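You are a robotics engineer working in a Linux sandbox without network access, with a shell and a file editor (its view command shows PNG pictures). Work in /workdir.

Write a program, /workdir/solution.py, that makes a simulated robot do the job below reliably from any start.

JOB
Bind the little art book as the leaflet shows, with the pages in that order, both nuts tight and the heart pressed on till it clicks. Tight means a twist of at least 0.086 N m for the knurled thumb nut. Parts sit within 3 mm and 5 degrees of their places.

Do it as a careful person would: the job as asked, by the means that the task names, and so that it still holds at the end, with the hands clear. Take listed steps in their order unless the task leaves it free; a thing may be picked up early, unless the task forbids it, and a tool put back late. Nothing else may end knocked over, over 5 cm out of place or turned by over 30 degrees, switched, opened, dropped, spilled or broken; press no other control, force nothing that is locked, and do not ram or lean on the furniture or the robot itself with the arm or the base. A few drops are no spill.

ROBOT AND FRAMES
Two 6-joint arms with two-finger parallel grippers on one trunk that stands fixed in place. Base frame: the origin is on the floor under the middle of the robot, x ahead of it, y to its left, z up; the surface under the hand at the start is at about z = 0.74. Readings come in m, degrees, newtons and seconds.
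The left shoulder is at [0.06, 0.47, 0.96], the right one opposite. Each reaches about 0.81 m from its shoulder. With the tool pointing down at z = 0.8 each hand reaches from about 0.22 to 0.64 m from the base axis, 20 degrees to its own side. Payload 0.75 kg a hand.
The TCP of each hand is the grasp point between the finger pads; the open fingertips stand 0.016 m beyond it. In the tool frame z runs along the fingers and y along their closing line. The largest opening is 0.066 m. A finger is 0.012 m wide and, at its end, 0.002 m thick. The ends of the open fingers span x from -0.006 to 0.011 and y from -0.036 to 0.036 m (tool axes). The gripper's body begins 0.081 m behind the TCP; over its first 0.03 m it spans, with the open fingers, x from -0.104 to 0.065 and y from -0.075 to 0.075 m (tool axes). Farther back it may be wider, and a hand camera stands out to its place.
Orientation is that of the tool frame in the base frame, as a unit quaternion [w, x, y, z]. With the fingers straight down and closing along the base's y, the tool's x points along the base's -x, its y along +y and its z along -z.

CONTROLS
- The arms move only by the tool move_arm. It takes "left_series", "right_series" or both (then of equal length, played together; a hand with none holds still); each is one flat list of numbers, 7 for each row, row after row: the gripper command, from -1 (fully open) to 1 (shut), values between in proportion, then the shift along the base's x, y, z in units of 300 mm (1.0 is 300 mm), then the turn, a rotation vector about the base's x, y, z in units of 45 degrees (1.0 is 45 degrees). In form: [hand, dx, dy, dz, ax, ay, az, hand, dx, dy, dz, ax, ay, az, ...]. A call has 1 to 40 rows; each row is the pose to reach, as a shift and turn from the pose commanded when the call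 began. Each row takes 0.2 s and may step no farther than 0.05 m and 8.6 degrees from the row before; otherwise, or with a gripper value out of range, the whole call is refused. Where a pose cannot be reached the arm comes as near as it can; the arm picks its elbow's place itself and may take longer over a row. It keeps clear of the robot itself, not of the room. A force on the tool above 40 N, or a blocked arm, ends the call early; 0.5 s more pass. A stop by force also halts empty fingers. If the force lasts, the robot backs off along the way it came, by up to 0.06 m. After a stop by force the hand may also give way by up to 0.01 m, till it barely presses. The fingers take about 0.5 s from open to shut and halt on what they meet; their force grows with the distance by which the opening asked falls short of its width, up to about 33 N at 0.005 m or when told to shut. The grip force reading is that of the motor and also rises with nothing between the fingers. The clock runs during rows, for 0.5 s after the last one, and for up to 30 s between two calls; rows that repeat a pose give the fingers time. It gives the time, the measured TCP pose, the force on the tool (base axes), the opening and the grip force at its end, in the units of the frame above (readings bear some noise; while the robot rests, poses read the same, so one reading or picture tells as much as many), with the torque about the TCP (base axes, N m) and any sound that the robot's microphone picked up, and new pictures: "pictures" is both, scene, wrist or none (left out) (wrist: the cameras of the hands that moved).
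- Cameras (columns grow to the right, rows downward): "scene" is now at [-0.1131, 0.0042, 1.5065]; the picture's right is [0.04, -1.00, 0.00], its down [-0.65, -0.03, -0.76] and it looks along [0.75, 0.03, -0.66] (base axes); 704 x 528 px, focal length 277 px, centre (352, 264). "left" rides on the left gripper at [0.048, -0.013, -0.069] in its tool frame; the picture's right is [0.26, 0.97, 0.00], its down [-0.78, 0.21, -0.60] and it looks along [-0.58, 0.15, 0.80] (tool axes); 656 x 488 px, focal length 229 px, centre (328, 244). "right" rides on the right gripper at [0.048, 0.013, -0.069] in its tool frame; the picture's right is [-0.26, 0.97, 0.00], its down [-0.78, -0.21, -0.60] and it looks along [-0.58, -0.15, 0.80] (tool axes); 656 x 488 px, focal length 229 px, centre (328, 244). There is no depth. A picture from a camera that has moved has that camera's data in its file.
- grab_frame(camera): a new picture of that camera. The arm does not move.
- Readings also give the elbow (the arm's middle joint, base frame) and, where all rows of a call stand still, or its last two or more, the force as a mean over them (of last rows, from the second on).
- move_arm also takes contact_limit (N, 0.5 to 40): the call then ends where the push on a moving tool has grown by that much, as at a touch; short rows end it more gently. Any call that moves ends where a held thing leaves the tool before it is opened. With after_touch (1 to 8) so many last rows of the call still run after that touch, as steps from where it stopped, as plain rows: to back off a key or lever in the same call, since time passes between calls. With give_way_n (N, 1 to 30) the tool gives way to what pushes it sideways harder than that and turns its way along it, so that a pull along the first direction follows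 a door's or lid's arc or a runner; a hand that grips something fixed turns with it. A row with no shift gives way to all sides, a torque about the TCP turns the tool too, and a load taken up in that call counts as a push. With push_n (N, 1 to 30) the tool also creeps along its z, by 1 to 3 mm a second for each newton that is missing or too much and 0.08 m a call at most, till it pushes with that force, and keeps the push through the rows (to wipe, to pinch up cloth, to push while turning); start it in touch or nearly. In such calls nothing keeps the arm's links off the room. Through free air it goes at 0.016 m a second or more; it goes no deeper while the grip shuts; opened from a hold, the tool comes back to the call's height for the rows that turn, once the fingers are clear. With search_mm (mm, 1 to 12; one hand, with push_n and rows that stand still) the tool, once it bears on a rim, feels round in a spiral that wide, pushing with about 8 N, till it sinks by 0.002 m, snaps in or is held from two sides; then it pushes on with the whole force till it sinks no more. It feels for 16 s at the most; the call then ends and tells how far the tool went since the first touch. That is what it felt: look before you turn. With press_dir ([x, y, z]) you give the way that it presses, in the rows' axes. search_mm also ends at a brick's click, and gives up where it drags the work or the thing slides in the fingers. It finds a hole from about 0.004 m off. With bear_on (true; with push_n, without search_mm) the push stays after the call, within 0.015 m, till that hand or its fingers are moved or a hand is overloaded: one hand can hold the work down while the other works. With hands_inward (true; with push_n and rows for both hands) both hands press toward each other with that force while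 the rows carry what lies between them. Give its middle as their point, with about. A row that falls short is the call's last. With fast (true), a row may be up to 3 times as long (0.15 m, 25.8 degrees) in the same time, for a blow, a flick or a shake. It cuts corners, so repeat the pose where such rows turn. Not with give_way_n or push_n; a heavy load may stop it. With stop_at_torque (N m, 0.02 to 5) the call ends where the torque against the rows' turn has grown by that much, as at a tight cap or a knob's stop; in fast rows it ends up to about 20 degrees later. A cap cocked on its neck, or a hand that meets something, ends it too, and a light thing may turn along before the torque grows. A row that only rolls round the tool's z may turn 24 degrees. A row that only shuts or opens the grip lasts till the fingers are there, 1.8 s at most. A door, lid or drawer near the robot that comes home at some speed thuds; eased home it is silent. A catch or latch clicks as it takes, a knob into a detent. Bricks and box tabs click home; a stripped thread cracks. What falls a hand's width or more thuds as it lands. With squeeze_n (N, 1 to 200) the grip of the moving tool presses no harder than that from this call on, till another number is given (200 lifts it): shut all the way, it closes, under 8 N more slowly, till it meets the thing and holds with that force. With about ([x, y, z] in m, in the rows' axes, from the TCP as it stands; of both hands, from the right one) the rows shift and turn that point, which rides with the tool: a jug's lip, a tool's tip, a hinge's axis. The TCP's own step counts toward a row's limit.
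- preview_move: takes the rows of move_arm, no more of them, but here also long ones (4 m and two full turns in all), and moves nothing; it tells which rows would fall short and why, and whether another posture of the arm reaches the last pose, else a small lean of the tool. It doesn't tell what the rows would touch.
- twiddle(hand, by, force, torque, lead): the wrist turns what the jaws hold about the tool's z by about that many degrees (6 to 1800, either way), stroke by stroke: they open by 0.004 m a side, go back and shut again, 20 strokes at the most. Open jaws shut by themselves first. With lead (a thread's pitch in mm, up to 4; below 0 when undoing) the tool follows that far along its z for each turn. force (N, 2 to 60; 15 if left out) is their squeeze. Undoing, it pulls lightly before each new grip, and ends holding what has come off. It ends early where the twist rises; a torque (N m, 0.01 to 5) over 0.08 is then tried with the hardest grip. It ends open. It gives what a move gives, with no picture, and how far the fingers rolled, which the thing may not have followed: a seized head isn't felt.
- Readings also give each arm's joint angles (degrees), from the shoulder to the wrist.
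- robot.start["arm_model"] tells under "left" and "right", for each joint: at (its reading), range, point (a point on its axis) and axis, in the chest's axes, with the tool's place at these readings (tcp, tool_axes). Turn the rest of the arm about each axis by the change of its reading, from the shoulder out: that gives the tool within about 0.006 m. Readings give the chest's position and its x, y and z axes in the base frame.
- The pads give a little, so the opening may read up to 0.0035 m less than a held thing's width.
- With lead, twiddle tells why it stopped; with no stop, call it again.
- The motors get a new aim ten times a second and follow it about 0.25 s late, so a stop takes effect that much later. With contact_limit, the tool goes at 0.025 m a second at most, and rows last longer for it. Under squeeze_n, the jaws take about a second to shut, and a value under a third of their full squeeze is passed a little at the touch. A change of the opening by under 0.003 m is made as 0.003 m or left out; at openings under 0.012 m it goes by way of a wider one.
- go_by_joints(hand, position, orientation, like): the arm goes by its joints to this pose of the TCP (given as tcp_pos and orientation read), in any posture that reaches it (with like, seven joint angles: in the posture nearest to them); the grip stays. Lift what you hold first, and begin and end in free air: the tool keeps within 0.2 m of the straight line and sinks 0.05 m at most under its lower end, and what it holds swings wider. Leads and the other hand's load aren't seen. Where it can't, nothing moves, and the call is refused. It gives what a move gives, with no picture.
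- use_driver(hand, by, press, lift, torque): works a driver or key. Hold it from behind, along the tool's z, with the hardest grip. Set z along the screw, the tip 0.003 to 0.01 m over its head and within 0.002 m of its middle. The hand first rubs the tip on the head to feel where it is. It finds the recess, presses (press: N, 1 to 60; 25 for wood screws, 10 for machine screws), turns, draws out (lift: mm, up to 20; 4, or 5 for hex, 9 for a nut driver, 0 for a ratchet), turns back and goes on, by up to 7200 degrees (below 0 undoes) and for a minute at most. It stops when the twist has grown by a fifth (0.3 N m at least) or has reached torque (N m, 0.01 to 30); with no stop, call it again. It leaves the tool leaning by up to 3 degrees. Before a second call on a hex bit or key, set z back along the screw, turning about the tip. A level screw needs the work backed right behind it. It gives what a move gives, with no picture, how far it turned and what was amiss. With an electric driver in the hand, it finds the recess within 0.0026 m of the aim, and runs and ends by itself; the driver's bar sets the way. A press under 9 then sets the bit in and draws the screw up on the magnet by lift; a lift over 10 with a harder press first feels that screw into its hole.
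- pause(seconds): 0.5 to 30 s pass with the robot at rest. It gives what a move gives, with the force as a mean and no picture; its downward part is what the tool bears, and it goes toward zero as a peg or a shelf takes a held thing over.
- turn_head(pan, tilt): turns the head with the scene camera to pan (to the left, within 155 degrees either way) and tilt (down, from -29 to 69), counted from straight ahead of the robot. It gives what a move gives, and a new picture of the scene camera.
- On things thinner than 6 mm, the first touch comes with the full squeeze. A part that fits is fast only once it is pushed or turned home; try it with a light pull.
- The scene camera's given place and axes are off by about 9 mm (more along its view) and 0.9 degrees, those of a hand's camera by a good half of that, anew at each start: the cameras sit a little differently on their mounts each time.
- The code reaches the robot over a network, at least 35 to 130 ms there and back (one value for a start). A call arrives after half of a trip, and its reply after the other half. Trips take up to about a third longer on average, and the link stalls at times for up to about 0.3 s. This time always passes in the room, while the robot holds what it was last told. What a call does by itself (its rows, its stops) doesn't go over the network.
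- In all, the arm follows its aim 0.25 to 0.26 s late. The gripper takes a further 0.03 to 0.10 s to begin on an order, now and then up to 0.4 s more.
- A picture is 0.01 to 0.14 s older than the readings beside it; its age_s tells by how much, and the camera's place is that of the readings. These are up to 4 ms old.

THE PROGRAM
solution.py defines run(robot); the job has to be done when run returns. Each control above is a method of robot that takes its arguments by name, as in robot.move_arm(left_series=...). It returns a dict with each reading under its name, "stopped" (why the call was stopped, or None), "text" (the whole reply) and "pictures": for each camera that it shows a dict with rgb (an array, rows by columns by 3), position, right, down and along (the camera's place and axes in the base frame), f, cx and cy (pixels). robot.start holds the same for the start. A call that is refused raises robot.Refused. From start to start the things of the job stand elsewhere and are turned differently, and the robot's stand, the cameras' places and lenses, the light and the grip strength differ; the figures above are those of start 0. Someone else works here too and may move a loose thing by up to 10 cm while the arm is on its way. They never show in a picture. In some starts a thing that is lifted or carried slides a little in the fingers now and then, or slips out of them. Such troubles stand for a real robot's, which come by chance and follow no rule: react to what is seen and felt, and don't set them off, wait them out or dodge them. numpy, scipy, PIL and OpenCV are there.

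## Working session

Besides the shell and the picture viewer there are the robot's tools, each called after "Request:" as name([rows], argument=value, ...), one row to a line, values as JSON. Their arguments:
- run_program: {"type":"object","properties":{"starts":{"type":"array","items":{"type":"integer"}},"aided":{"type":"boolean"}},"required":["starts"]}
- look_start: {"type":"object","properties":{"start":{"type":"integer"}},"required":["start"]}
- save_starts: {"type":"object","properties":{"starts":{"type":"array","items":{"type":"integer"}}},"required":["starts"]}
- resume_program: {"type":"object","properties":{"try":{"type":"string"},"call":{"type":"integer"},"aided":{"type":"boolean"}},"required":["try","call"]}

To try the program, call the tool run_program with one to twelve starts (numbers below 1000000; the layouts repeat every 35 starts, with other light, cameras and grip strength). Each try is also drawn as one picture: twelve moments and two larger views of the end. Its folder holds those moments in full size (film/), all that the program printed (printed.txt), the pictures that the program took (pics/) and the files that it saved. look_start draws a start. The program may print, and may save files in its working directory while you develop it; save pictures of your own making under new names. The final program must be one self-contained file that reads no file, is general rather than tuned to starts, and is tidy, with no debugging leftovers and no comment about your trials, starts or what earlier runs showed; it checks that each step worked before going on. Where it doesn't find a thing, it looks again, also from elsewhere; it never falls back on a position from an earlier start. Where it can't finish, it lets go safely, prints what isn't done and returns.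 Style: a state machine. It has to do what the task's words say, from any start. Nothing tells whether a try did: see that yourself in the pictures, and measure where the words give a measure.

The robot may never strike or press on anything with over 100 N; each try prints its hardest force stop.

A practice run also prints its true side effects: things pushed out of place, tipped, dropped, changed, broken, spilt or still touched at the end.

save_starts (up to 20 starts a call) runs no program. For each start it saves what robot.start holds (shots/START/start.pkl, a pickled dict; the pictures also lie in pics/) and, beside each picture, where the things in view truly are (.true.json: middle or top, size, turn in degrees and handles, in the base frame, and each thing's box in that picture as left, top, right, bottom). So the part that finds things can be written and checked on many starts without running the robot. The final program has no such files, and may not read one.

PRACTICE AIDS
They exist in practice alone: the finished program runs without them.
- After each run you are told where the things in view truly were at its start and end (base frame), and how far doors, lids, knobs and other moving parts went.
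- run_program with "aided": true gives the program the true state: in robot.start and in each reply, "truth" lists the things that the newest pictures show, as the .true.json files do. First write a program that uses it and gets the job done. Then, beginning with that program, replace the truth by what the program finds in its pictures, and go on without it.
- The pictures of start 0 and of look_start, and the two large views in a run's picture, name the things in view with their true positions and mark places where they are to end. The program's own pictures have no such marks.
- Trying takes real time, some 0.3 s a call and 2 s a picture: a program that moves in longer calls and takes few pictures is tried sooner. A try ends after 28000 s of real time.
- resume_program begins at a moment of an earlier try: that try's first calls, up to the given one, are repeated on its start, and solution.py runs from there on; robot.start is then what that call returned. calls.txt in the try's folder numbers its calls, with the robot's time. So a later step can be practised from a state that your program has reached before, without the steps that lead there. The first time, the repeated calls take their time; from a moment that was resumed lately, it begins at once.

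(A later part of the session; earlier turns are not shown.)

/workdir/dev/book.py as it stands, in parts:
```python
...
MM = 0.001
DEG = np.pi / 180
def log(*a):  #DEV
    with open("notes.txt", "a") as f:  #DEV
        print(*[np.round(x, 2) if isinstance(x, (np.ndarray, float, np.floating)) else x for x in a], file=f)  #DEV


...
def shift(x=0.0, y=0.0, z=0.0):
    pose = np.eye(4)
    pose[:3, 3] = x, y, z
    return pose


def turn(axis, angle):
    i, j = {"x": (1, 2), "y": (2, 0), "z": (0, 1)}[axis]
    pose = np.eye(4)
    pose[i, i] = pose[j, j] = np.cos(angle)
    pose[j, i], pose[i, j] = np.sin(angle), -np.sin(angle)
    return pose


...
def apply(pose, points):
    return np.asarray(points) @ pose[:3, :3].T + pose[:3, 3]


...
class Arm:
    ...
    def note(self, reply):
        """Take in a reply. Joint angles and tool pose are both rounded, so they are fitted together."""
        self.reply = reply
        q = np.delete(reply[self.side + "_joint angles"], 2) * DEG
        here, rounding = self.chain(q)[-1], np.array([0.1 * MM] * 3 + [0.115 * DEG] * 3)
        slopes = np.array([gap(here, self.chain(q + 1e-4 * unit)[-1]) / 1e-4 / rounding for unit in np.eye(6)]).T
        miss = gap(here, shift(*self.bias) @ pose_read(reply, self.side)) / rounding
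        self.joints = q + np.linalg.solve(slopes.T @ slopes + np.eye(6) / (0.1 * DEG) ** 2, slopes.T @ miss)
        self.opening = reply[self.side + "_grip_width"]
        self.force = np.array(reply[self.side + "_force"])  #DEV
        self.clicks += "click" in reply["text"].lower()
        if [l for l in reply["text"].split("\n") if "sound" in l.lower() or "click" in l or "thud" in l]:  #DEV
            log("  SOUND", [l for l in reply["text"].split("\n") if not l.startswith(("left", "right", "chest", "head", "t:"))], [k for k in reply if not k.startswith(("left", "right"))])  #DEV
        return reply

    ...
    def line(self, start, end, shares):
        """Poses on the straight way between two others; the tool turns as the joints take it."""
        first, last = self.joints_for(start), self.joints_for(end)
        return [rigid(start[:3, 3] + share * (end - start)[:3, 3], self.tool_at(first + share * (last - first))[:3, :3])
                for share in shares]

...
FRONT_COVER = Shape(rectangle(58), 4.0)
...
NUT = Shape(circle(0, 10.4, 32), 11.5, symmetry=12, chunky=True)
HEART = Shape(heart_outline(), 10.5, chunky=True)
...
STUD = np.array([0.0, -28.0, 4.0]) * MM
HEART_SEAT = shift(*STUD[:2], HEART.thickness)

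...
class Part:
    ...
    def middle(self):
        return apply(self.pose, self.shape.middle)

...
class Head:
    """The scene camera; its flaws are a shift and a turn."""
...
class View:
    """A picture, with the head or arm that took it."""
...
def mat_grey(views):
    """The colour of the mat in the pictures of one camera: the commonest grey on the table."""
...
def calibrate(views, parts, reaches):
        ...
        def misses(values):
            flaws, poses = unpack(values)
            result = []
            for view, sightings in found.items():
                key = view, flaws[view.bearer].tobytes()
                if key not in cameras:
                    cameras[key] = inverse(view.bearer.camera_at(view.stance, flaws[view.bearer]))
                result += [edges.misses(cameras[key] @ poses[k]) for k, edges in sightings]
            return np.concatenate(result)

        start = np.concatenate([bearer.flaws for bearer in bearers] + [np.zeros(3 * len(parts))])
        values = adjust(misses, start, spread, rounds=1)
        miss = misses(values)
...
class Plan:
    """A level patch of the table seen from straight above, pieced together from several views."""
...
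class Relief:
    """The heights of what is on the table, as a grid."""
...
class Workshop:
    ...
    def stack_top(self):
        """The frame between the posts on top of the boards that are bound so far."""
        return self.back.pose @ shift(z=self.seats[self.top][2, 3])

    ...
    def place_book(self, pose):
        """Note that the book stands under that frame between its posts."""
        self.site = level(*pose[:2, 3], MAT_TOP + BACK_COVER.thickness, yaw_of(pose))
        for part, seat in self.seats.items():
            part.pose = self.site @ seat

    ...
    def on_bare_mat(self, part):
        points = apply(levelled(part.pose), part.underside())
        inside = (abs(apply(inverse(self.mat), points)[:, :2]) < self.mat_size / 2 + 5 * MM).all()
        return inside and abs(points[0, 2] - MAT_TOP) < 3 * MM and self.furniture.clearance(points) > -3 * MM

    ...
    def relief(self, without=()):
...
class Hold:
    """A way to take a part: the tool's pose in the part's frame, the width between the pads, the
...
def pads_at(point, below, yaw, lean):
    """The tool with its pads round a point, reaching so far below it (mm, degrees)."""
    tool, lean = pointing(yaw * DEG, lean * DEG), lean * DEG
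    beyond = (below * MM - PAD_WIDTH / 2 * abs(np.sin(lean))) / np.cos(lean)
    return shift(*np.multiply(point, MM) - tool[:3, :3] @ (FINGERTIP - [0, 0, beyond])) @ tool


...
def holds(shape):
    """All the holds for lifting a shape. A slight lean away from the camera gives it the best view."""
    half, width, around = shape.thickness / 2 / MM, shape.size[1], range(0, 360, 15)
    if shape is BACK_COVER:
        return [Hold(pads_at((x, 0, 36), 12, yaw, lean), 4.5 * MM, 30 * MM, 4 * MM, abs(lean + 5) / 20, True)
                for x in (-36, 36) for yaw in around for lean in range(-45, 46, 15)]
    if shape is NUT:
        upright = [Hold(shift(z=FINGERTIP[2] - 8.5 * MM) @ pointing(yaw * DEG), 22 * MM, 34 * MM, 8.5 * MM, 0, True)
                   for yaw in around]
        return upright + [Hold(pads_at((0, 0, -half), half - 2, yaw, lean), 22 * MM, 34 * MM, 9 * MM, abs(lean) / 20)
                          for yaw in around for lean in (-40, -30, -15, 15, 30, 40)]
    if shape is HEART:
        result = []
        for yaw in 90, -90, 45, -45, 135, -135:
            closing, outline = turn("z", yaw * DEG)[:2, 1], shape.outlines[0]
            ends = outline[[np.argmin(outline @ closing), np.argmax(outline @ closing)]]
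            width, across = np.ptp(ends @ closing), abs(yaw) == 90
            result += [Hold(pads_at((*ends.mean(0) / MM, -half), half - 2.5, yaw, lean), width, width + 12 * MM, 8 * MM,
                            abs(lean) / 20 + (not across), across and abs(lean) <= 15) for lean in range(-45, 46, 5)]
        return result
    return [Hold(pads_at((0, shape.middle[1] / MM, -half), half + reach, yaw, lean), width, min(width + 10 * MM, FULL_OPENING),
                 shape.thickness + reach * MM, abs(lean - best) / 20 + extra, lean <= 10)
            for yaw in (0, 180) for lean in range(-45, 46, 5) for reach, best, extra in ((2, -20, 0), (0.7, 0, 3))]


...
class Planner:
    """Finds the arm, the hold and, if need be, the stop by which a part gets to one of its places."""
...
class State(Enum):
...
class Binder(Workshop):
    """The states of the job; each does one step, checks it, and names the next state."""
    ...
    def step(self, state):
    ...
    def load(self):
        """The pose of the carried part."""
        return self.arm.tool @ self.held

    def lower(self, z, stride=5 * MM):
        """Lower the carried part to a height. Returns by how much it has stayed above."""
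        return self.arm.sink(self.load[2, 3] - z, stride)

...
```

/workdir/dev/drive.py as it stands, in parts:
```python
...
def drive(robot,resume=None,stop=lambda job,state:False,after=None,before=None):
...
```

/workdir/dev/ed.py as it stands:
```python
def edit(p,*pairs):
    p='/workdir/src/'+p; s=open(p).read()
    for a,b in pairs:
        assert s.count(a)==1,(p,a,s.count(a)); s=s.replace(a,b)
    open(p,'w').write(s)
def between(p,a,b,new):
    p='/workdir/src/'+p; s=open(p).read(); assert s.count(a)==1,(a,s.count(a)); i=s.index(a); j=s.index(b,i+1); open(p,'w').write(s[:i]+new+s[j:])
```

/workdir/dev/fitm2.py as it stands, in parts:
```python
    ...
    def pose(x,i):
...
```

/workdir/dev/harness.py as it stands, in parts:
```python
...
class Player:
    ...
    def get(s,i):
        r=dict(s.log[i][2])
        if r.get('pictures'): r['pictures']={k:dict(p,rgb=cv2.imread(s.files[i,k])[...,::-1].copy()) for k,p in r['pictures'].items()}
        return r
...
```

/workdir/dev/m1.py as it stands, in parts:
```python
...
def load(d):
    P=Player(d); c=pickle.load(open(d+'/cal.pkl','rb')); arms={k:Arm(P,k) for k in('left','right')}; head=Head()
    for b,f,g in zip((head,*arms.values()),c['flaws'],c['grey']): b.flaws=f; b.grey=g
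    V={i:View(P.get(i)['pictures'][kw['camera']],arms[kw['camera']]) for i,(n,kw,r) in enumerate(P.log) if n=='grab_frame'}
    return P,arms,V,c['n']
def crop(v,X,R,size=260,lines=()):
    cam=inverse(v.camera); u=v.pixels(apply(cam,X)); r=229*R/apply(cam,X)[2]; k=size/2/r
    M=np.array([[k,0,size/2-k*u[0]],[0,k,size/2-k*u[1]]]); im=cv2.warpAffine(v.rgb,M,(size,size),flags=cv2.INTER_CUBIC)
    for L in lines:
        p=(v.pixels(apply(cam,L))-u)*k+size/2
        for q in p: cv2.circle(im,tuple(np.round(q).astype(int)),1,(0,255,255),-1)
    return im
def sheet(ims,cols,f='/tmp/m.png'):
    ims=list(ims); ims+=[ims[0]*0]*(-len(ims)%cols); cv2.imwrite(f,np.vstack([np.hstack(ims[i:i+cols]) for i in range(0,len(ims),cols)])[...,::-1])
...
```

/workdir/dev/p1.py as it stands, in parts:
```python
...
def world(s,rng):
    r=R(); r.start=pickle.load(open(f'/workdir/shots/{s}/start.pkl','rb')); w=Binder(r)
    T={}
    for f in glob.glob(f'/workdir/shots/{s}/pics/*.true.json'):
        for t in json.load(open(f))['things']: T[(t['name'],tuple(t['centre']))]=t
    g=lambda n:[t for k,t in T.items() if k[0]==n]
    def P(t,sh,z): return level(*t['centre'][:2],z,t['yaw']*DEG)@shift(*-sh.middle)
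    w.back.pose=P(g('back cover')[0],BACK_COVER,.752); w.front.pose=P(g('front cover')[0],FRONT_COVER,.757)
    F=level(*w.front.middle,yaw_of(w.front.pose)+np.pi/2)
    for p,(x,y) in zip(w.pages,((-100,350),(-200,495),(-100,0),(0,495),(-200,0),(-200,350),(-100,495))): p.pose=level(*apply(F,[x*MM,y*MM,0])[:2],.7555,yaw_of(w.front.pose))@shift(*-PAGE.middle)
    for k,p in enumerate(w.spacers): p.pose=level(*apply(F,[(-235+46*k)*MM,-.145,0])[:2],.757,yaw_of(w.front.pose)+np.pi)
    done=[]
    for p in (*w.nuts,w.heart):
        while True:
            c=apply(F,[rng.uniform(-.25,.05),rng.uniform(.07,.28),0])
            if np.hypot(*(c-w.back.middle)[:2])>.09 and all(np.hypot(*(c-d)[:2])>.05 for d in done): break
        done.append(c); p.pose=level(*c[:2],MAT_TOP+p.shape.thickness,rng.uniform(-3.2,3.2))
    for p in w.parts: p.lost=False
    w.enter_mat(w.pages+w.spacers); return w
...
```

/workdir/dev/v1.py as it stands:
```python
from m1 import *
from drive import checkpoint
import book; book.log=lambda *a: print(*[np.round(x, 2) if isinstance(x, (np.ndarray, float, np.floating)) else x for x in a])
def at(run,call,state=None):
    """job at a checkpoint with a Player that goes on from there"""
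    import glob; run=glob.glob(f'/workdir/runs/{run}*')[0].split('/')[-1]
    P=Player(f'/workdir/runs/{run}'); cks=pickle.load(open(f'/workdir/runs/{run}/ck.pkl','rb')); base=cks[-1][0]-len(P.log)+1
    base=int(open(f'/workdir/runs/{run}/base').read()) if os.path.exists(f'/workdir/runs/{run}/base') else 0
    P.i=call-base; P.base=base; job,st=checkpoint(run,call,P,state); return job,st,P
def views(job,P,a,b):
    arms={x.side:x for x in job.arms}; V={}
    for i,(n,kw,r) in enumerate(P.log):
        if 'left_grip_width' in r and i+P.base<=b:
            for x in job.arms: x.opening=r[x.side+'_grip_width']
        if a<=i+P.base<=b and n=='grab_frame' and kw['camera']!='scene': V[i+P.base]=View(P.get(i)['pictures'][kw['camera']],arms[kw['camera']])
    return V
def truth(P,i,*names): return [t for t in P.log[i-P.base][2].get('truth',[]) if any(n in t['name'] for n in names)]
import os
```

```bash
cd /workdir
cat > solution.py <<'EOF'
import sys; sys.path.insert(0,'/workdir/dev')
from drive import *
import book
def before(job,state):
    job.step(State.SURVEY)
    job.furniture=job.relief(without=[job.front,job.heart])
    job.parts=[job.back,job.front,job.heart]
    job.seats[job.front]=shift(z=job.front.pose[2,3]-.752); book.POST_HEIGHT=.008
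    job.place_book(job.front.pose)
    Binder.next_parts=lambda s:([s.heart],[s.stack_top@HEART_SEAT])
    return State.LOCATE
def after(job):
    t=job.robot.grab_frame(camera='scene').get('truth',[])
    log([x for x in t if 'heart' in x['name'] or 'front' in x['name']])
def run(robot): drive(robot,before=before,after=after)
EOF
```

```text
(no output)
```

Request:
run_program(starts=[7,17,4,15], aided=true)

```text
start 7: the program ran to its end; ended at 478 s after 338 calls; force stops 0; side effects: none; picture: runs/037_start7/film.png
truly, at the start (base frame, m): back cover middle [0.375, 0.269, 0.777], turned -82.0 degrees; painted page middle [0.388, 0.425, 0.756], turned -90.0 degrees; spacer strip middle [0.237, -0.066, 0.755], turned -92.0 degrees; painted page middle [0.292, 0.572, 0.756], turned -94.0 degrees; spacer strip middle [0.283, -0.068, 0.755], turned -92.0 degrees; painted page middle [0.379, 0.075, 0.756], turned -90.0 degrees; spacer strip middle [0.329, -0.069, 0.755], turned -92.0 degrees; painted page middle [0.492, 0.567, 0.756], turned -94.0 degrees; spacer strip middle [0.375, -0.07, 0.755], turned -92.0 degrees; painted page middle [0.279, 0.078, 0.756], turned -90.0 degrees; spacer strip middle [0.421, -0.071, 0.755], turned -92.0 degrees; painted page middle [0.288, 0.428, 0.756], turned -94.0 degrees; spacer strip middle [0.467, -0.072, 0.755], turned -92.0 degrees; painted page middle [0.392, 0.57, 0.756], turned -90.0 degrees; spacer strip middle [0.513, -0.074, 0.755], turned -92.0 degrees; front cover middle [0.479, 0.072, 0.757], turned -92.0 degrees
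truly, at the end (base frame, m): back cover middle [0.375, 0.269, 0.777], turned -82.0 degrees; painted page middle [0.388, 0.425, 0.756], turned -90.0 degrees; spacer strip middle [0.237, -0.066, 0.755], turned -92.0 degrees; painted page middle [0.292, 0.572, 0.756], turned -94.0 degrees; spacer strip middle [0.283, -0.068, 0.755], turned -92.0 degrees; painted page middle [0.379, 0.075, 0.756], turned -90.0 degrees; spacer strip middle [0.329, -0.069, 0.755], turned -92.0 degrees; painted page middle [0.492, 0.567, 0.756], turned -94.0 degrees; spacer strip middle [0.375, -0.07, 0.755], turned -92.0 degrees; painted page middle [0.279, 0.078, 0.756], turned -90.0 degrees; spacer strip middle [0.421, -0.071, 0.755], turned -92.0 degrees; painted page middle [0.288, 0.428, 0.756], turned -94.0 degrees; spacer strip middle [0.467, -0.072, 0.755], turned -92.0 degrees; painted page middle [0.392, 0.57, 0.756], turned -90.0 degrees; spacer strip middle [0.513, -0.074, 0.755], turned -92.0 degrees; front cover middle [0.476, 0.075, 0.757], turned -94.0 degrees
The book is bound.

start 17: the program ran to its end; ended at 184 s after 86 calls; force stops 0; side effects: none; picture: runs/037_start17/film.png
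truly, at the start (base frame, m): back cover middle [0.569, 0.348, 0.777], turned -172.0 degrees; painted page middle [0.446, 0.414, 0.756], turned -89.0 degrees; spacer strip middle [0.299, -0.079, 0.755], turned -91.0 degrees; painted page middle [0.348, 0.56, 0.756], turned -93.0 degrees; spacer strip middle [0.345, -0.08, 0.755], turned -91.0 degrees; painted page middle [0.439, 0.064, 0.756], turned -89.0 degrees; spacer strip middle [0.391, -0.08, 0.755], turned -91.0 degrees; painted page middle [0.548, 0.557, 0.756], turned -93.0 degrees; spacer strip middle [0.437, -0.081, 0.755], turned -91.0 degrees; painted page middle [0.339, 0.066, 0.756], turned -89.0 degrees; spacer strip middle [0.483, -0.082, 0.755], turned -91.0 degrees; painted page middle [0.346, 0.416, 0.756], turned -93.0 degrees; spacer strip middle [0.529, -0.083, 0.755], turned -91.0 degrees; painted page middle [0.448, 0.559, 0.756], turned -89.0 degrees; spacer strip middle [0.575, -0.084, 0.755], turned -91.0 degrees; front cover middle [0.539, 0.062, 0.757], turned -91.0 degrees
truly, at the end (base frame, m): back cover middle [0.569, 0.348, 0.777], turned -172.0 degrees; painted page middle [0.446, 0.414, 0.756], turned -89.0 degrees; spacer strip middle [0.299, -0.079, 0.755], turned -91.0 degrees; painted page middle [0.348, 0.56, 0.756], turned -93.0 degrees; spacer strip middle [0.345, -0.08, 0.755], turned -91.0 degrees; painted page middle [0.439, 0.064, 0.756], turned -89.0 degrees; spacer strip middle [0.391, -0.08, 0.755], turned -91.0 degrees; painted page middle [0.548, 0.557, 0.756], turned -93.0 degrees; spacer strip middle [0.437, -0.081, 0.755], turned -91.0 degrees; painted page middle [0.339, 0.066, 0.756], turned -89.0 degrees; spacer strip middle [0.483, -0.082, 0.755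], turned -91.0 degrees; painted page middle [0.346, 0.416, 0.756], turned -93.0 degrees; spacer strip middle [0.529, -0.083, 0.755], turned -91.0 degrees; painted page middle [0.448, 0.559, 0.756], turned -89.0 degrees; spacer strip middle [0.575, -0.084, 0.755], turned -91.0 degrees; front cover middle [0.539, 0.062, 0.757], turned -91.0 degrees
No hand can take the heart where it lies. Not done: heart.

start 4: the program ran to its end; ended at 421 s after 309 calls; force stops 0; side effects: none; picture: runs/037_start4/film.png
truly, at the start (base frame, m): back cover middle [0.339, 0.349, 0.777], turned -169.0 degrees; painted page middle [0.426, 0.465, 0.756], turned -88.0 degrees; spacer strip middle [0.291, -0.031, 0.755], turned -90.0 degrees; painted page middle [0.325, 0.61, 0.756], turned -92.0 degrees; spacer strip middle [0.337, -0.03, 0.755], turned -90.0 degrees; painted page middle [0.428, 0.115, 0.756], turned -88.0 degrees; spacer strip middle [0.383, -0.03, 0.755], turned -90.0 degrees; painted page middle [0.525, 0.611, 0.756], turned -92.0 degrees; spacer strip middle [0.429, -0.03, 0.755], turned -90.0 degrees; painted page middle [0.328, 0.115, 0.756], turned -88.0 degrees; spacer strip middle [0.475, -0.029, 0.755], turned -90.0 degrees; painted page middle [0.326, 0.465, 0.756], turned -92.0 degrees; spacer strip middle [0.521, -0.029, 0.755], turned -90.0 degrees; painted page middle [0.425, 0.61, 0.756], turned -88.0 degrees; spacer strip middle [0.567, -0.029, 0.755], turned -90.0 degrees; front cover middle [0.528, 0.116, 0.757], turned -90.0 degrees
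truly, at the end (base frame, m): back cover middle [0.339, 0.349, 0.777], turned -169.0 degrees; painted page middle [0.426, 0.465, 0.756], turned -88.0 degrees; spacer strip middle [0.291, -0.031, 0.755], turned -90.0 degrees; painted page middle [0.325, 0.61, 0.756], turned -92.0 degrees; spacer strip middle [0.337, -0.03, 0.755], turned -90.0 degrees; painted page middle [0.428, 0.115, 0.756], turned -88.0 degrees; spacer strip middle [0.383, -0.03, 0.755], turned -90.0 degrees; painted page middle [0.525, 0.611, 0.756], turned -92.0 degrees; spacer strip middle [0.429, -0.03, 0.755], turned -90.0 degrees; painted page middle [0.328, 0.115, 0.756], turned -88.0 degrees; spacer strip middle [0.475, -0.029, 0.755], turned -90.0 degrees; painted page middle [0.326, 0.465, 0.756], turned -92.0 degrees; spacer strip middle [0.521, -0.029, 0.755], turned -90.0 degrees; painted page middle [0.425, 0.61, 0.756], turned -88.0 degrees; spacer strip middle [0.567, -0.029, 0.755], turned -90.0 degrees; front cover middle [0.521, 0.119, 0.757], turned -90.0 degrees
The book is bound.

start 15: the program ran to its end; ended at 178 s after 85 calls; force stops 0; side effects: none; picture: runs/037_start15/film.png
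truly, at the start (base frame, m): back cover middle [0.522, 0.206, 0.777], turned 175.0 degrees; painted page middle [0.395, 0.326, 0.756], turned -91.0 degrees; spacer strip middle [0.232, -0.161, 0.755], turned -93.0 degrees; painted page middle [0.302, 0.476, 0.756], turned -95.0 degrees; spacer strip middle [0.277, -0.163, 0.755], turned -93.0 degrees; painted page middle [0.377, -0.023, 0.756], turned -91.0 degrees; spacer strip middle [0.323, -0.166, 0.755], turned -93.0 degrees; painted page middle [0.502, 0.466, 0.756], turned -95.0 degrees; spacer strip middle [0.369, -0.168, 0.755], turned -93.0 degrees; painted page middle [0.277, -0.018, 0.756], turned -91.0 degrees; spacer strip middle [0.415, -0.171, 0.755], turned -93.0 degrees; painted page middle [0.295, 0.331, 0.756], turned -95.0 degrees; spacer strip middle [0.461, -0.173, 0.755], turned -93.0 degrees; painted page middle [0.402, 0.471, 0.756], turned -91.0 degrees; spacer strip middle [0.507, -0.175, 0.755], turned -93.0 degrees; front cover middle [0.477, -0.028, 0.757], turned -93.0 degrees
truly, at the end (base frame, m): back cover middle [0.522, 0.206, 0.777], turned 175.0 degrees; painted page middle [0.395, 0.326, 0.756], turned -91.0 degrees; spacer strip middle [0.232, -0.161, 0.755], turned -93.0 degrees; painted page middle [0.302, 0.476, 0.756], turned -95.0 degrees; spacer strip middle [0.277, -0.163, 0.755], turned -93.0 degrees; painted page middle [0.377, -0.023, 0.756], turned -91.0 degrees; spacer strip middle [0.323, -0.166, 0.755], turned -93.0 degrees; painted page middle [0.502, 0.466, 0.756], turned -95.0 degrees; spacer strip middle [0.369, -0.168, 0.755], turned -93.0 degrees; painted page middle [0.277, -0.018, 0.756], turned -91.0 degrees; spacer strip middle [0.415, -0.171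, 0.755], turned -93.0 degrees; painted page middle [0.295, 0.331, 0.756], turned -95.0 degrees; spacer strip middle [0.461, -0.173, 0.755], turned -93.0 degrees; painted page middle [0.402, 0.471, 0.756], turned -91.0 degrees; spacer strip middle [0.507, -0.175, 0.755], turned -93.0 degrees; front cover middle [0.477, -0.028, 0.757], turned -93.0 degrees
No hand can take the heart where it lies. Not done: heart.
```

```bash
cd /workdir; for s in 7 4; do echo == $s; grep -v "  home \|examine\|homed" runs/037_start$s/notes.txt | cut -c1-330; done
```

```text
== 7
calibrated 36 14175 0.45
lost []
  located [ 0.06 -0.77 -0.99] [-0.01 -0.07  0.12]
@ 84 PLAN 94
PLAN heart left direct [352.16 159.54 757.42] [470.82  67.06 767.43] 1.06
@ 84 LOOK 94
  seen [-0.41 -0.36 -0.93] [-2.63 -3.33 -0.34]
@ 89 PICK 96
  sunk 0.29 [ 0.57  0.58 -0.29]
  gripped 28.8 30.8
  lifted 28.8
@ 100 PRESS 100
  in hand 17 0.77 [ 0.39 -0.16 -1.7 ] [ 0.19  0.04 -0.29]
  book 42 0.91 [ 0.06 -0.78 -1.34] [ 1.52  0.11 -0.11]
  probe 0 0 [-0.38 -0.34  6.07] [ 0.95  0.27 -0.6 ] [-0.2  0.7  4.4] 0
  in hand 16 0.73 [-0.12 -0.02 -0.37] [ 0.14 -0.03 -0.31]
  book 43 0.93 [ 0.45  0.13 -1.43] [ 1.35 -0.23  0.13]
  probe 0 2.4 [-0.61  2.46  5.85] [-0.41  1.98  0.65] [-1.2  0.9  2.4] 0
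  in hand 16 0.76 [-0.01 -0.04  0.07] [ 0.14 -0.02 -0.28]
  book 41 0.89 [-1.62  0.38 -1.35] [ 2.28 -0.03 -0.9 ]
  probe 0 1.2 [-0.3   0.73  4.68] [-0.12  1.49  0.35] [ 1.5 -1.1  6.2] 0
  in hand 16 0.73 [-0.04 -0.01 -0.06] [ 0.04 -0.15  0.26]
  book 42 0.91 [-1.27  0.28 -1.44] [ 1.14 -0.15 -0.12]
  probe 0 -1.2 [ 0.39 -1.41  5.46] [-0.46 -2.18 -0.76] [-2.3  2.2  3.5] 0
  in hand 14 0.64 [ 0.03 -0.02  0.18] [-0.33 -0.22 -0.09]
  book 43 0.93 [-0.05 -0.15 -1.26] [ 1.49 -0.24  0.09]
  probe 0 3.6 [0.61 4.74 6.03] [0.51 4.33 0.43] [0.3 0.2 3. ] 0
  in hand 18 0.82 [-0.06  0.06 -0.16] [ 0.19 -0.07  0.16]
  book 40 0.87 [ 1.74 -0.21 -1.56] [ 1.04 -0.01  0.63]
  probe 0 4.8 [0.29 4.42 6.43] [0.45 3.82 0.55] [-2.   1.6  4.8] 0
  in hand 18 0.82 [-0.09 -0.04 -0.21] [ 0.25  0.03 -0.04]
  book 41 0.87 [ 1.45 -0.56 -1.24] [ 1.71 -0.1  -0.21]
  probe 1.5 1.2 [1.51 0.84 5.09] [2.12 0.74 0.19] [-2.6  3.4  4.4] 0
  in hand 16 0.73 [ 0.04 -0.02  0.12] [ 0.16 -0.01  0.11]
  book 42 0.91 [-0.01  0.   -1.66] [ 1.54  0.   -0.08]
  probe -1.5 1.2 [-1.88  0.69  5.05] [-1.3   0.98  0.37] [-2.2  3.1  4.5] 0
  in hand 18 0.82 [ 0.12 -0.01  0.15] [-0.12 -0.17 -0.36]
  book 41 0.91 [-2.79  1.64 -1.57] [ 1.47 -0.06 -1.39]
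  heart (np.float64(0.0002546771722565788), 0, -1.2) 0.23 [-0.4  -0.17  0.24]
  push 8 [ 0.9 -0.9  6.6] [465.68  68.57 775.22] []
  push 12 [ 0.7 -1.5  9.3] [465.65  68.6  775.13] []
  push 16 [ 0.1  0.1 11.6] [465.49  68.83 774.85] []
  push 20 [ 0.9 -1.4 17.5] [465.43  68.89 774.78] []
  push 24 [ 1.4 -1.7 19.8] [465.2   68.83 774.71] []
@ 311 CHECK 196
  book 117 0.84 [-0.43  0.78 -1.24] [ 0.03 -0.31 -0.13]
  check False 49 0.79 [-0.44 -2.12  2.56] [-0.91 -4.58  0.63]
  push 12 [ 2.1 -3.  10.9] [464.4   74.92 782.45] []
  push 18 [-1.7  0.1 15.4] [464.31  74.92 782.48] []
  push 24 [ 0.8 -0.6 22.6] [464.16  74.97 782.27] []
  push 30 [ 1.1 -2.5 27.9] [464.2   74.88 782.31] []
  push 36 [ 2.9 -2.3 35.2] [464.12  74.98 782.22] []
@ 331 CHECK 212
  book 120 0.86 [-0.29  0.55 -1.07] [ 0.01 -0.18  0.05]
  check False 45 0.73 [-0.64 -2.01  2.88] [-1.87 -3.84  0.7 ]
@ 336 PLAN 214
@ 336 FINISH 214
@ 337 DONE 216
[{'name': 'front cover', 'centre': [0.476, 0.075, 0.757], 'size': [0.11, 0.058, 0.008], 'yaw': -94.0, 'tilt': 0, 'foot_top_z': [0.753, 0.761]}]
== 4
calibrated 36 14498 0.37
lost []
  located [ 0.8  -0.33 -0.95] [-0.01  0.19 -0.19]
@ 84 PLAN 93
PLAN heart left direct [541.16 387.22 756.81] [527.74 113.36 767.78] 1.17
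@ 84 LOOK 93
  seen [ 0.03 -0.01  0.78] [-4.41 -1.82  0.16]
@ 89 PICK 95
  sunk -0.14 [0.51 0.78 0.14]
  gripped 28.8 28.2
  lifted 28.8
@ 101 PRESS 99
  in hand 14 0.67 [-0.37 -0.01 -1.46] [-0.27 -0.01  0.58]
  book 40 0.93 [ 0.16 -0.09 -0.83] [0.65 0.46 0.05]
  probe 0 0 [-0.48 -0.21  6.05] [-0.06  0.88  0.68] [-2.3  1.8  4.6] 0
  in hand 16 0.76 [ 0.06 -0.03  0.03] [ 0.14 -0.08 -0.39]
  book 39 0.91 [-2.67  1.12 -1.27] [ 0.05 -0.04  0.95]
  probe 0 2.4 [-0.08  2.27  5.59] [0.   2.14 1.26] [-4.   3.1  3.3] 0
  in hand 13 0.62 [-0.33 -0.02 -0.84] [ 0.16 -0.05  0.32]
  book 41 0.95 [-1.46  0.97 -1.21] [ 0.28 -0.11 -0.28]
  probe 0 1.2 [0.15 1.11 5.76] [0.24 1.55 0.16] [-0.8  1.   7.1] 0
  in hand 12 0.55 [ 0.05 -0.05  0.07] [ 0.09 -0.16 -0.27]
  book 39 0.91 [-1.1   0.12 -1.45] [-1.19 -0.07 -0.18]
  probe 0 -1.2 [ 0.14 -1.28  5.08] [ 0.67 -0.44 -0.32] [-0.4  1.1  5.1] 0
  in hand 13 0.62 [-0.21 -0.13 -0.51] [-0.03 -0.15  0.15]
  book 39 0.91 [ 0.1  -0.91 -1.06] [ 0.73 -0.29  0.09]
  probe 0 3.6 [-0.06  3.04  5.78] [-0.21  2.47 -0.16] [-1.9  1.7  4. ] 0
  in hand 15 0.71 [0.35 0.05 0.94] [ 0.08 -0.24 -0.49]
  book 39 0.91 [-0.81  1.14 -1.34] [ 0.6  -0.23 -0.39]
  probe 0 4.8 [-0.43  4.66  4.74] [0.38 4.88 1.07] [-2.2  1.6  5.5] 0
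  in hand 12 0.52 [-0.55 -0.09 -1.2 ] [-0.02 -0.06  0.44]
  book 39 0.89 [ 0.51  0.37 -1.05] [ 0.54 -0.14 -0.48]
  probe 1.5 1.2 [2.02 1.15 5.13] [ 2.45  1.26 -0.47] [-2.3  1.5  6.1] 0
  in hand 16 0.76 [0.33 0.03 0.69] [ 0.19 -0.13 -0.44]
  book 42 0.98 [ 0.31 -0.12 -1.11] [ 0.56 -0.07 -0.01]
  probe -1.5 1.2 [-1.22  1.22  6.32] [-1.11  1.84  0.29] [-2.1  1.9  4.7] 0
  in hand 16 0.76 [0.06 0.03 0.33] [ 0.12 -0.13  0.12]
  book 37 0.84 [-1.28  0.89 -1.41] [ 0.01  0.06 -0.8 ]
  heart (np.float64(0.0005183358124872806), 1.5, 1.2) 1.0 [ 0.26 -0.07  1.  ]
  push 8 [ 1.3 -2.1  6.5] [521.31 115.98 777.02] []
  push 12 [ 0.2 -0.4 11.5] [521.34 115.82 776.48] []
  push 16 [-0.5  1.  14.7] [521.36 116.06 776.12] []
  push 20 [-1.5  0.7 17.5] [521.19 116.49 775.76] ['heard: snap']
  push 24 [ 1.1 -2.  20.2] [521.3  116.41 774.79] []
@ 280 CHECK 181
  book 110 0.82 [-0.17 -1.29 -1.36] [-0.19 -0.05  0.75]
  check False 42 0.68 [-0.06  2.34  1.02] [-1.99 -2.21 -1.22]
  push 12 [ 3.5 -2.9 11.6] [522.22 119.98 782.78] []
  push 18 [ 0.1  0.4 14.9] [522.23 120.1  782.81] []
  push 24 [ 3.5 -2.1 22.5] [522.15 120.41 782.83] []
  push 30 [ 0.7 -0.5 26.7] [522.07 120.51 782.86] []
  push 36 [-2.8  1.6 30.5] [522.07 120.71 782.96] []
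@ 302 CHECK 196
  book 121 0.9 [-1.32  0.96 -1.22] [-0.01 -0.1   0.16]
  check False 44 0.71 [-0.16  2.36  1.08] [-1.82 -3.6  -1.75]
@ 307 PLAN 198
@ 307 FINISH 198
@ 308 DONE 199
[{'name': 'front cover', 'centre': [0.521, 0.119, 0.757], 'size': [0.11, 0.058, 0.008], 'yaw': -90.0, 'tilt': 0, 'foot_top_z': [0.753, 0.761]}]
```

```bash
cd /workdir/dev; cat > h1.py <<'EOF'
from v1 import *
ims=[]
for run,call in ('037_start7',331),('037_start4',302):
    job,st,P=at(run,call); V=views(job,P,call-30,call+8); print(list(V))
    for k,v in list(V.items())[-4:]:
        seat=job.front.pose@HEART_SEAT
        ims.append(crop(v,seat[:3,3],.035,380,[apply(seat,HEART.points),apply(job.front.pose,FRONT_COVER.points)]))
    for i,(n,kw,r) in enumerate(P.log):
        if 'heard' in r.get('text',''): print(i,{k:v for k,v in r.items() if not k.startswith(('left','right','truth'))})
    for i,(n,kw,r) in enumerate(P.log):
        for t in r.get('truth',[]):
            if 'heart' in t['name'] and n=='grab_frame': print(i,t,[ (x['centre'],x['yaw']) for x in r['truth'] if 'front' in x['name']])
sheet(ims,4)
EOF
python3 h1.py | cut -c1-300
```

```text
[315, 317, 334, 336]
[284, 286, 305, 307]
276 {'stopped': None, 'text': "t: 364.8\nleft_tcp_pos: [0.5177, 0.1212, 0.7742]\nleft_orientation: [-0.027, 0.99, -0.029, 0.133]\nleft_force: [-1.5, 0.7, 17.5]\nleft_ft_torque: [-0.06, -0.19, 0.04]\nleft_grip_width: 0.0288\nleft_gripper_force: 28.2\nleft_joint angles: [41.5, 51.5, 0.0, 65.0, -14.9, 
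```

View /tmp/m.png

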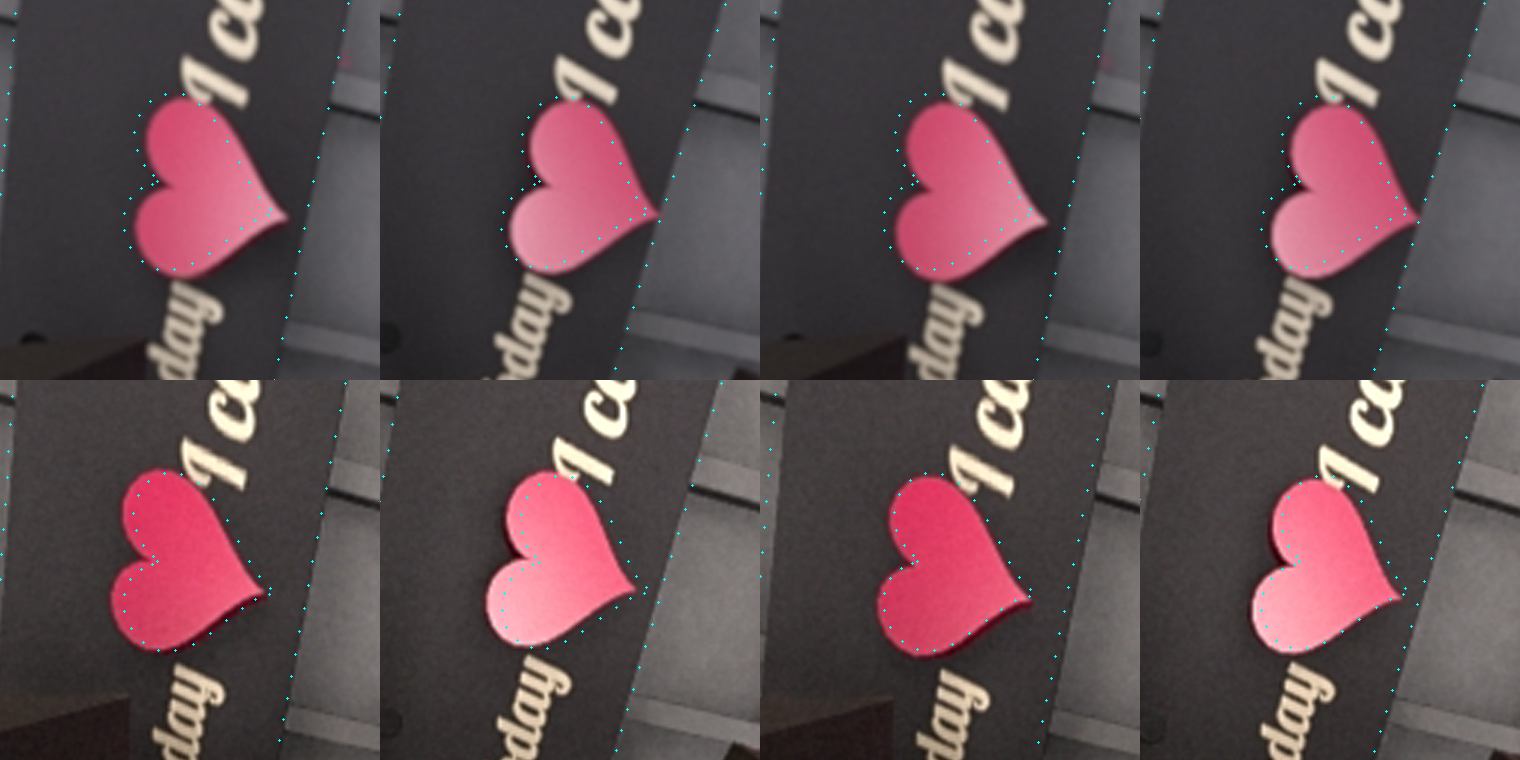

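```bash
cd /workdir/dev; cat > h2.py <<'EOF'
from v1 import *
import book; book.log=lambda *a:None
for run in '036_start15','036_start17','036_start1','036_start14','036_start4':
    cks=pickle.load(open(f'/workdir/runs/{run}/ck.pkl','rb')); n,s=[(n,s) for n,s,b in cks if s=='LOOK'][-1]
    job,st,P=at(run,n,s); job.carried=None
    pl=Planner(job,job.heart); print(run,job.heart.middle*1000,Rotation.from_matrix(job.heart.pose[:3,:3]).as_euler('xyz')/DEG,job.on_bare_mat(job.heart),len(pl.starts),[(round(c,2),a.side,h.assembles) for c,a,h in pl.starts[:4]])
    places=[job.site@shift(z=.0495)@HEART_SEAT]
    for f in Planner.direct,Planner.by_stop:
        m=f(pl,places); print('   ',f.__name__,m and (m.arm.side,m.target[:3,3]*1000,m.cost))
EOF
python3 h2.py
```

```text
036_start15 [206.23  52.69 753.78] [  -4.99   17.36 -172.51] False 0 []
    direct None
    by_stop None
036_start17 [292.63 278.47 757.03] [   0.      0.   -141.55] True 67 [(0.0, 'left', True), (0.25, 'left', True), (np.float64(0.25), 'left', True), (0.5, 'left', True)]
    direct ('left', array([374.53, 286.61, 812.  ]), np.float64(0.08865945807777208))
    by_stop ('left', array([324.96, 288.27, 756.5 ]), np.float64(0.08865945807777208))Traceback (most recent call last):
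  File "/workdir/dev/h2.py", line 5, in <module>
    job,st,P=at(run,n,s); job.carried=None
             ~~^^^^^^^^^
  File "/workdir/dev/v1.py", line 9, in at
    P.i=call-base; P.base=base; job,st=checkpoint(run,call,P,state); return job,st,P
                                       ~~~~~~~~~~^^^^^^^^^^^^^^^^^^
  File "/workdir/dev/drive.py", line 25, in checkpoint
    return loads([b for n,s,b in pickle.load(open(f'/workdir/runs/{run}/ck.pkl','rb')) if n==call and state in(None,s)][-1],robot)
                 ~~~~~~~~~~~~~~~~~~~~~~~~~~~~~~~~~~~~~~~~~~~~~~~~~~~~~~~~~~~~~~~~~~~~~~~~~~~~~~~~~~~~~~~~~~~~~~~~~~~~~~^^^^
IndexError: list index out of range
```

```bash
cd /workdir/dev; cat > h3.py <<'EOF'
from p1 import *
from m1 import sheet
ims=[]
for s in range(20):
    st=pickle.load(open(f'/workdir/shots/{s}/start.pkl','rb')); h=Head(); v=View(st['pictures']['scene'],h); h.grey=mat_grey([v])
    plan=Plan([v],(.15,-.25),(.75,.65),.755,.0025); im=np.clip(plan.colours*110,0,255).astype(np.uint8); im=np.ascontiguousarray(np.transpose(im,(1,0,2))[::-1,::-1])
    for x in .2,.25: cv2.line(im,(0,int((.75-x)/.0025)),(20,int((.75-x)/.0025)),(0,255,255))
    cv2.putText(im,str(s),(5,20),0,.7,(0,0,255),2); ims.append(im)
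sheet(ims,4)
EOF
python3 h3.py
```

```text
(no output)
```

View /tmp/m.png

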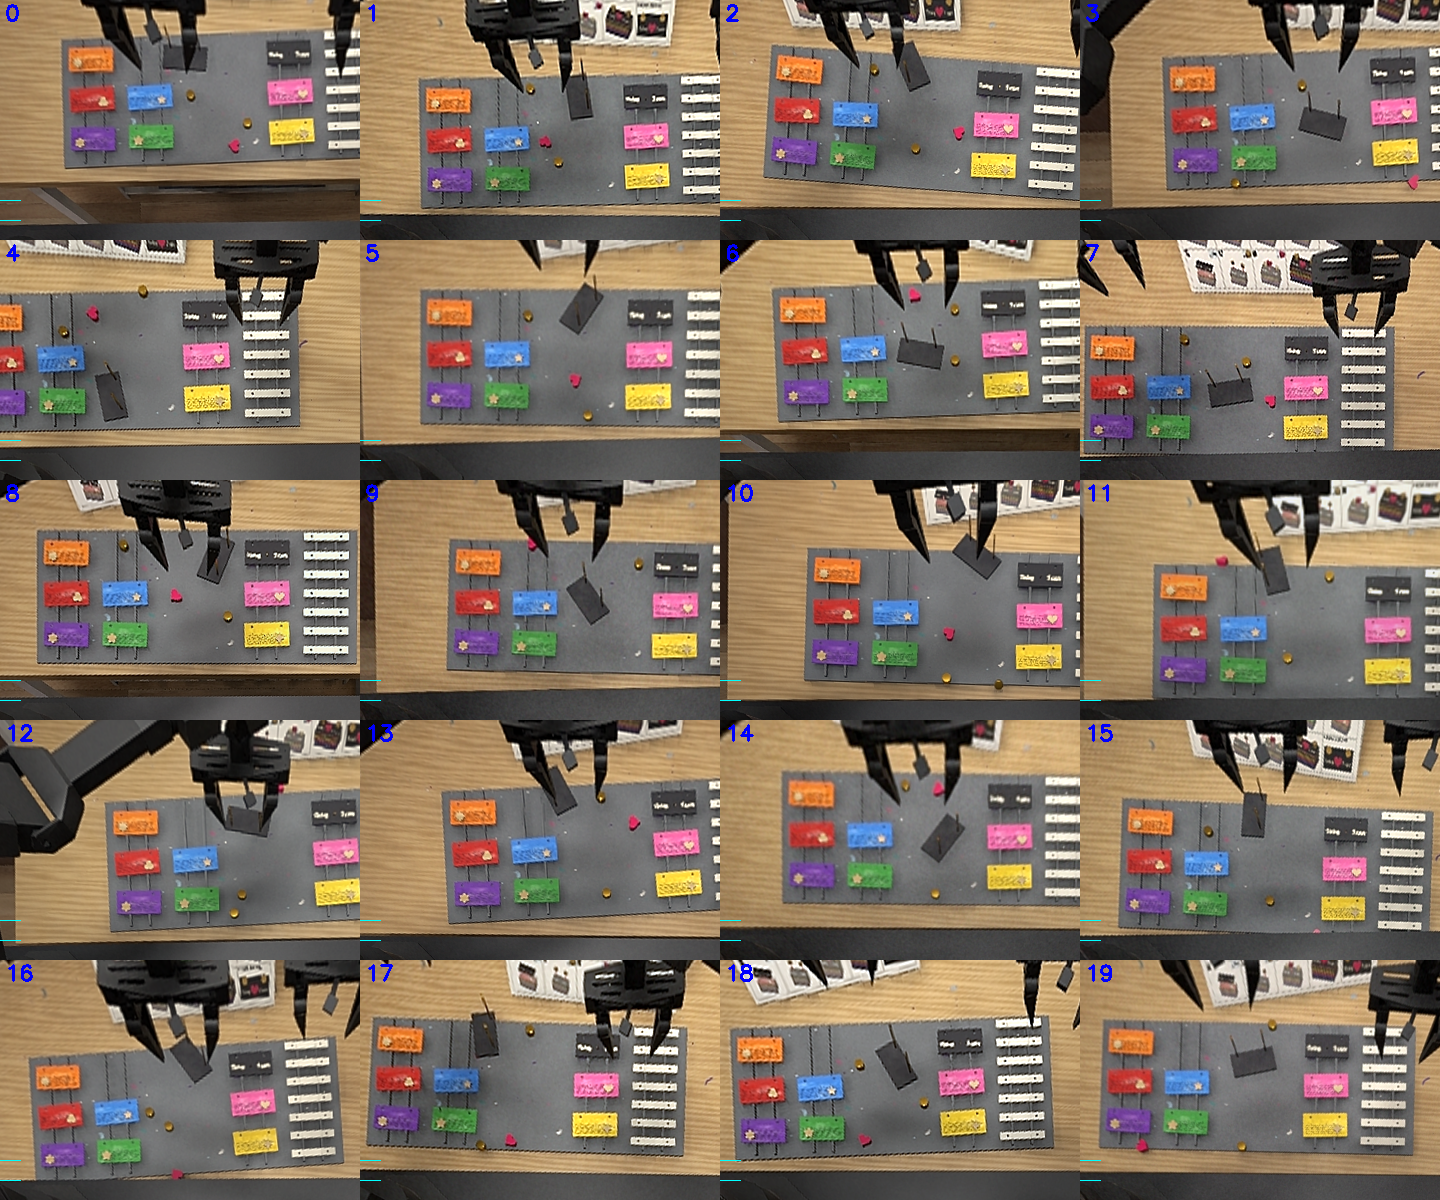

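```bash
cd /workdir; cat > /tmp/e1.py <<'EOF'
from ed import *
between('f_plan.py','''        result = []
        for yaw in 90, -90, 45''','''    return [Hold(pads_at((0, shape.middle[1]''','''        result = []
        for yaw in range(-135, 181, 45):
            closing, outline = turn("z", yaw * DEG)[:2, 1], shape.outlines[0]
            ends = outline[[np.argmin(outline @ closing), np.argmax(outline @ closing)]]
            width, across = np.ptp(ends @ closing), abs(yaw) == 90
            centre = ends.mean(0) / MM * [yaw % 180 != 0, 1]
            result += [Hold(pads_at((*centre, -half), half - 2.5, yaw, lean), width, width + 12 * MM, 8 * MM,
                            abs(lean) / 20 + (not across), across and abs(lean) <= 15) for lean in range(-50, 51, 5)]
        return result
''')
edit('b_parts.py',('HEART_SEAT = shift(*STUD[:2], HEART.thickness)','HEART_SEAT = shift(*STUD[:2], HEART.thickness) @ shift(*-HEART.middle)'))
edit('a_core.py',('''self.clicks += "click" in reply["text"].lower()''','''self.clicks += any(sound in reply["text"] for sound in ("click", "snap"))'''),
('''if "sound" in l.lower() or "click" in l or "thud" in l]''','''if "heard" in l]'''))
EOF
PYTHONPATH=$PYTHONPATH:dev python3 /tmp/e1.py && python3 dev/build.py; cd dev; cat > h4.py <<'EOF'
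from v1 import *
import book; book.log=lambda *a:None
run='036_start15'
cks=pickle.load(open(f'/workdir/runs/{run}/ck.pkl','rb')); n,s=[(n,s) for n,s,b in cks if s=='LOOK'][-1]
job,st,P=at(run,n,s); job.carried=None
print(job.heart.middle*1000,Rotation.from_matrix(job.heart.pose[:3,:3]).as_rotvec()/DEG,job.heart.pose[:3,2],len(Planner(job,job.heart).starts))
for p in job.heart,job.nuts[1]:
  for x in .195,.205,.22:
    for y in -.1,.05,.15,.3,.42:
        row=[]
        for yaw in range(0,180,22):
            p.pose=shift(x,y,.7538)@turn('y',-17*DEG)@turn('z',yaw*DEG)@shift(*-p.shape.middle)
            job.furniture=Relief(); job.parts=[p]
            row.append(len(Planner(job,p).starts))
            if p.shape is NUT: break
        print(p.name,x,y,row)
EOF
python3 h4.py
```

```text
[206.23  52.69 753.78] [  25.43    9.1  -169.71] [-0.28 -0.13  0.95] 10
heart 0.195 -0.1 [9, 8, 11, 9, 7, 4, 10, 11, 9]
heart 0.195 0.05 [18, 10, 22, 3, 15, 8, 22, 4, 18]
heart 0.195 0.15 [9, 6, 11, 2, 8, 3, 11, 4, 9]
heart 0.195 0.3 [9, 5, 11, 1, 7, 0, 10, 4, 9]
heart 0.195 0.42 [5, 2, 6, 1, 4, 0, 5, 2, 5]
heart 0.205 -0.1 [11, 14, 12, 16, 10, 14, 12, 16, 10]
heart 0.205 0.05 [21, 19, 25, 10, 20, 13, 24, 12, 22]
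heart 0.205 0.15 [10, 10, 12, 7, 10, 7, 12, 8, 10]
heart 0.205 0.3 [10, 7, 12, 5, 10, 4, 12, 8, 10]
heart 0.205 0.42 [5, 3, 6, 3, 5, 1, 7, 4, 5]
heart 0.22 -0.1 [12, 22, 12, 23, 11, 21, 12, 25, 14]
heart 0.22 0.05 [24, 22, 24, 20, 22, 19, 26, 23, 24]
heart 0.22 0.15 [12, 14, 12, 12, 10, 10, 12, 14, 12]
heart 0.22 0.3 [12, 11, 12, 10, 10, 10, 12, 14, 12]
heart 0.22 0.42 [5, 6, 6, 5, 5, 5, 7, 7, 6]
nut 0.195 -0.1 [5]
nut 0.195 0.05 [10]
nut 0.195 0.15 [4]
nut 0.195 0.3 [3]
nut 0.195 0.42 [1]
nut 0.205 -0.1 [10]
nut 0.205 0.05 [15]
nut 0.205 0.15 [8]
nut 0.205 0.3 [8]
nut 0.205 0.42 [3]
nut 0.22 -0.1 [12]
nut 0.22 0.05 [20]
nut 0.22 0.15 [9]
nut 0.22 0.3 [8]
nut 0.22 0.42 [4]
```

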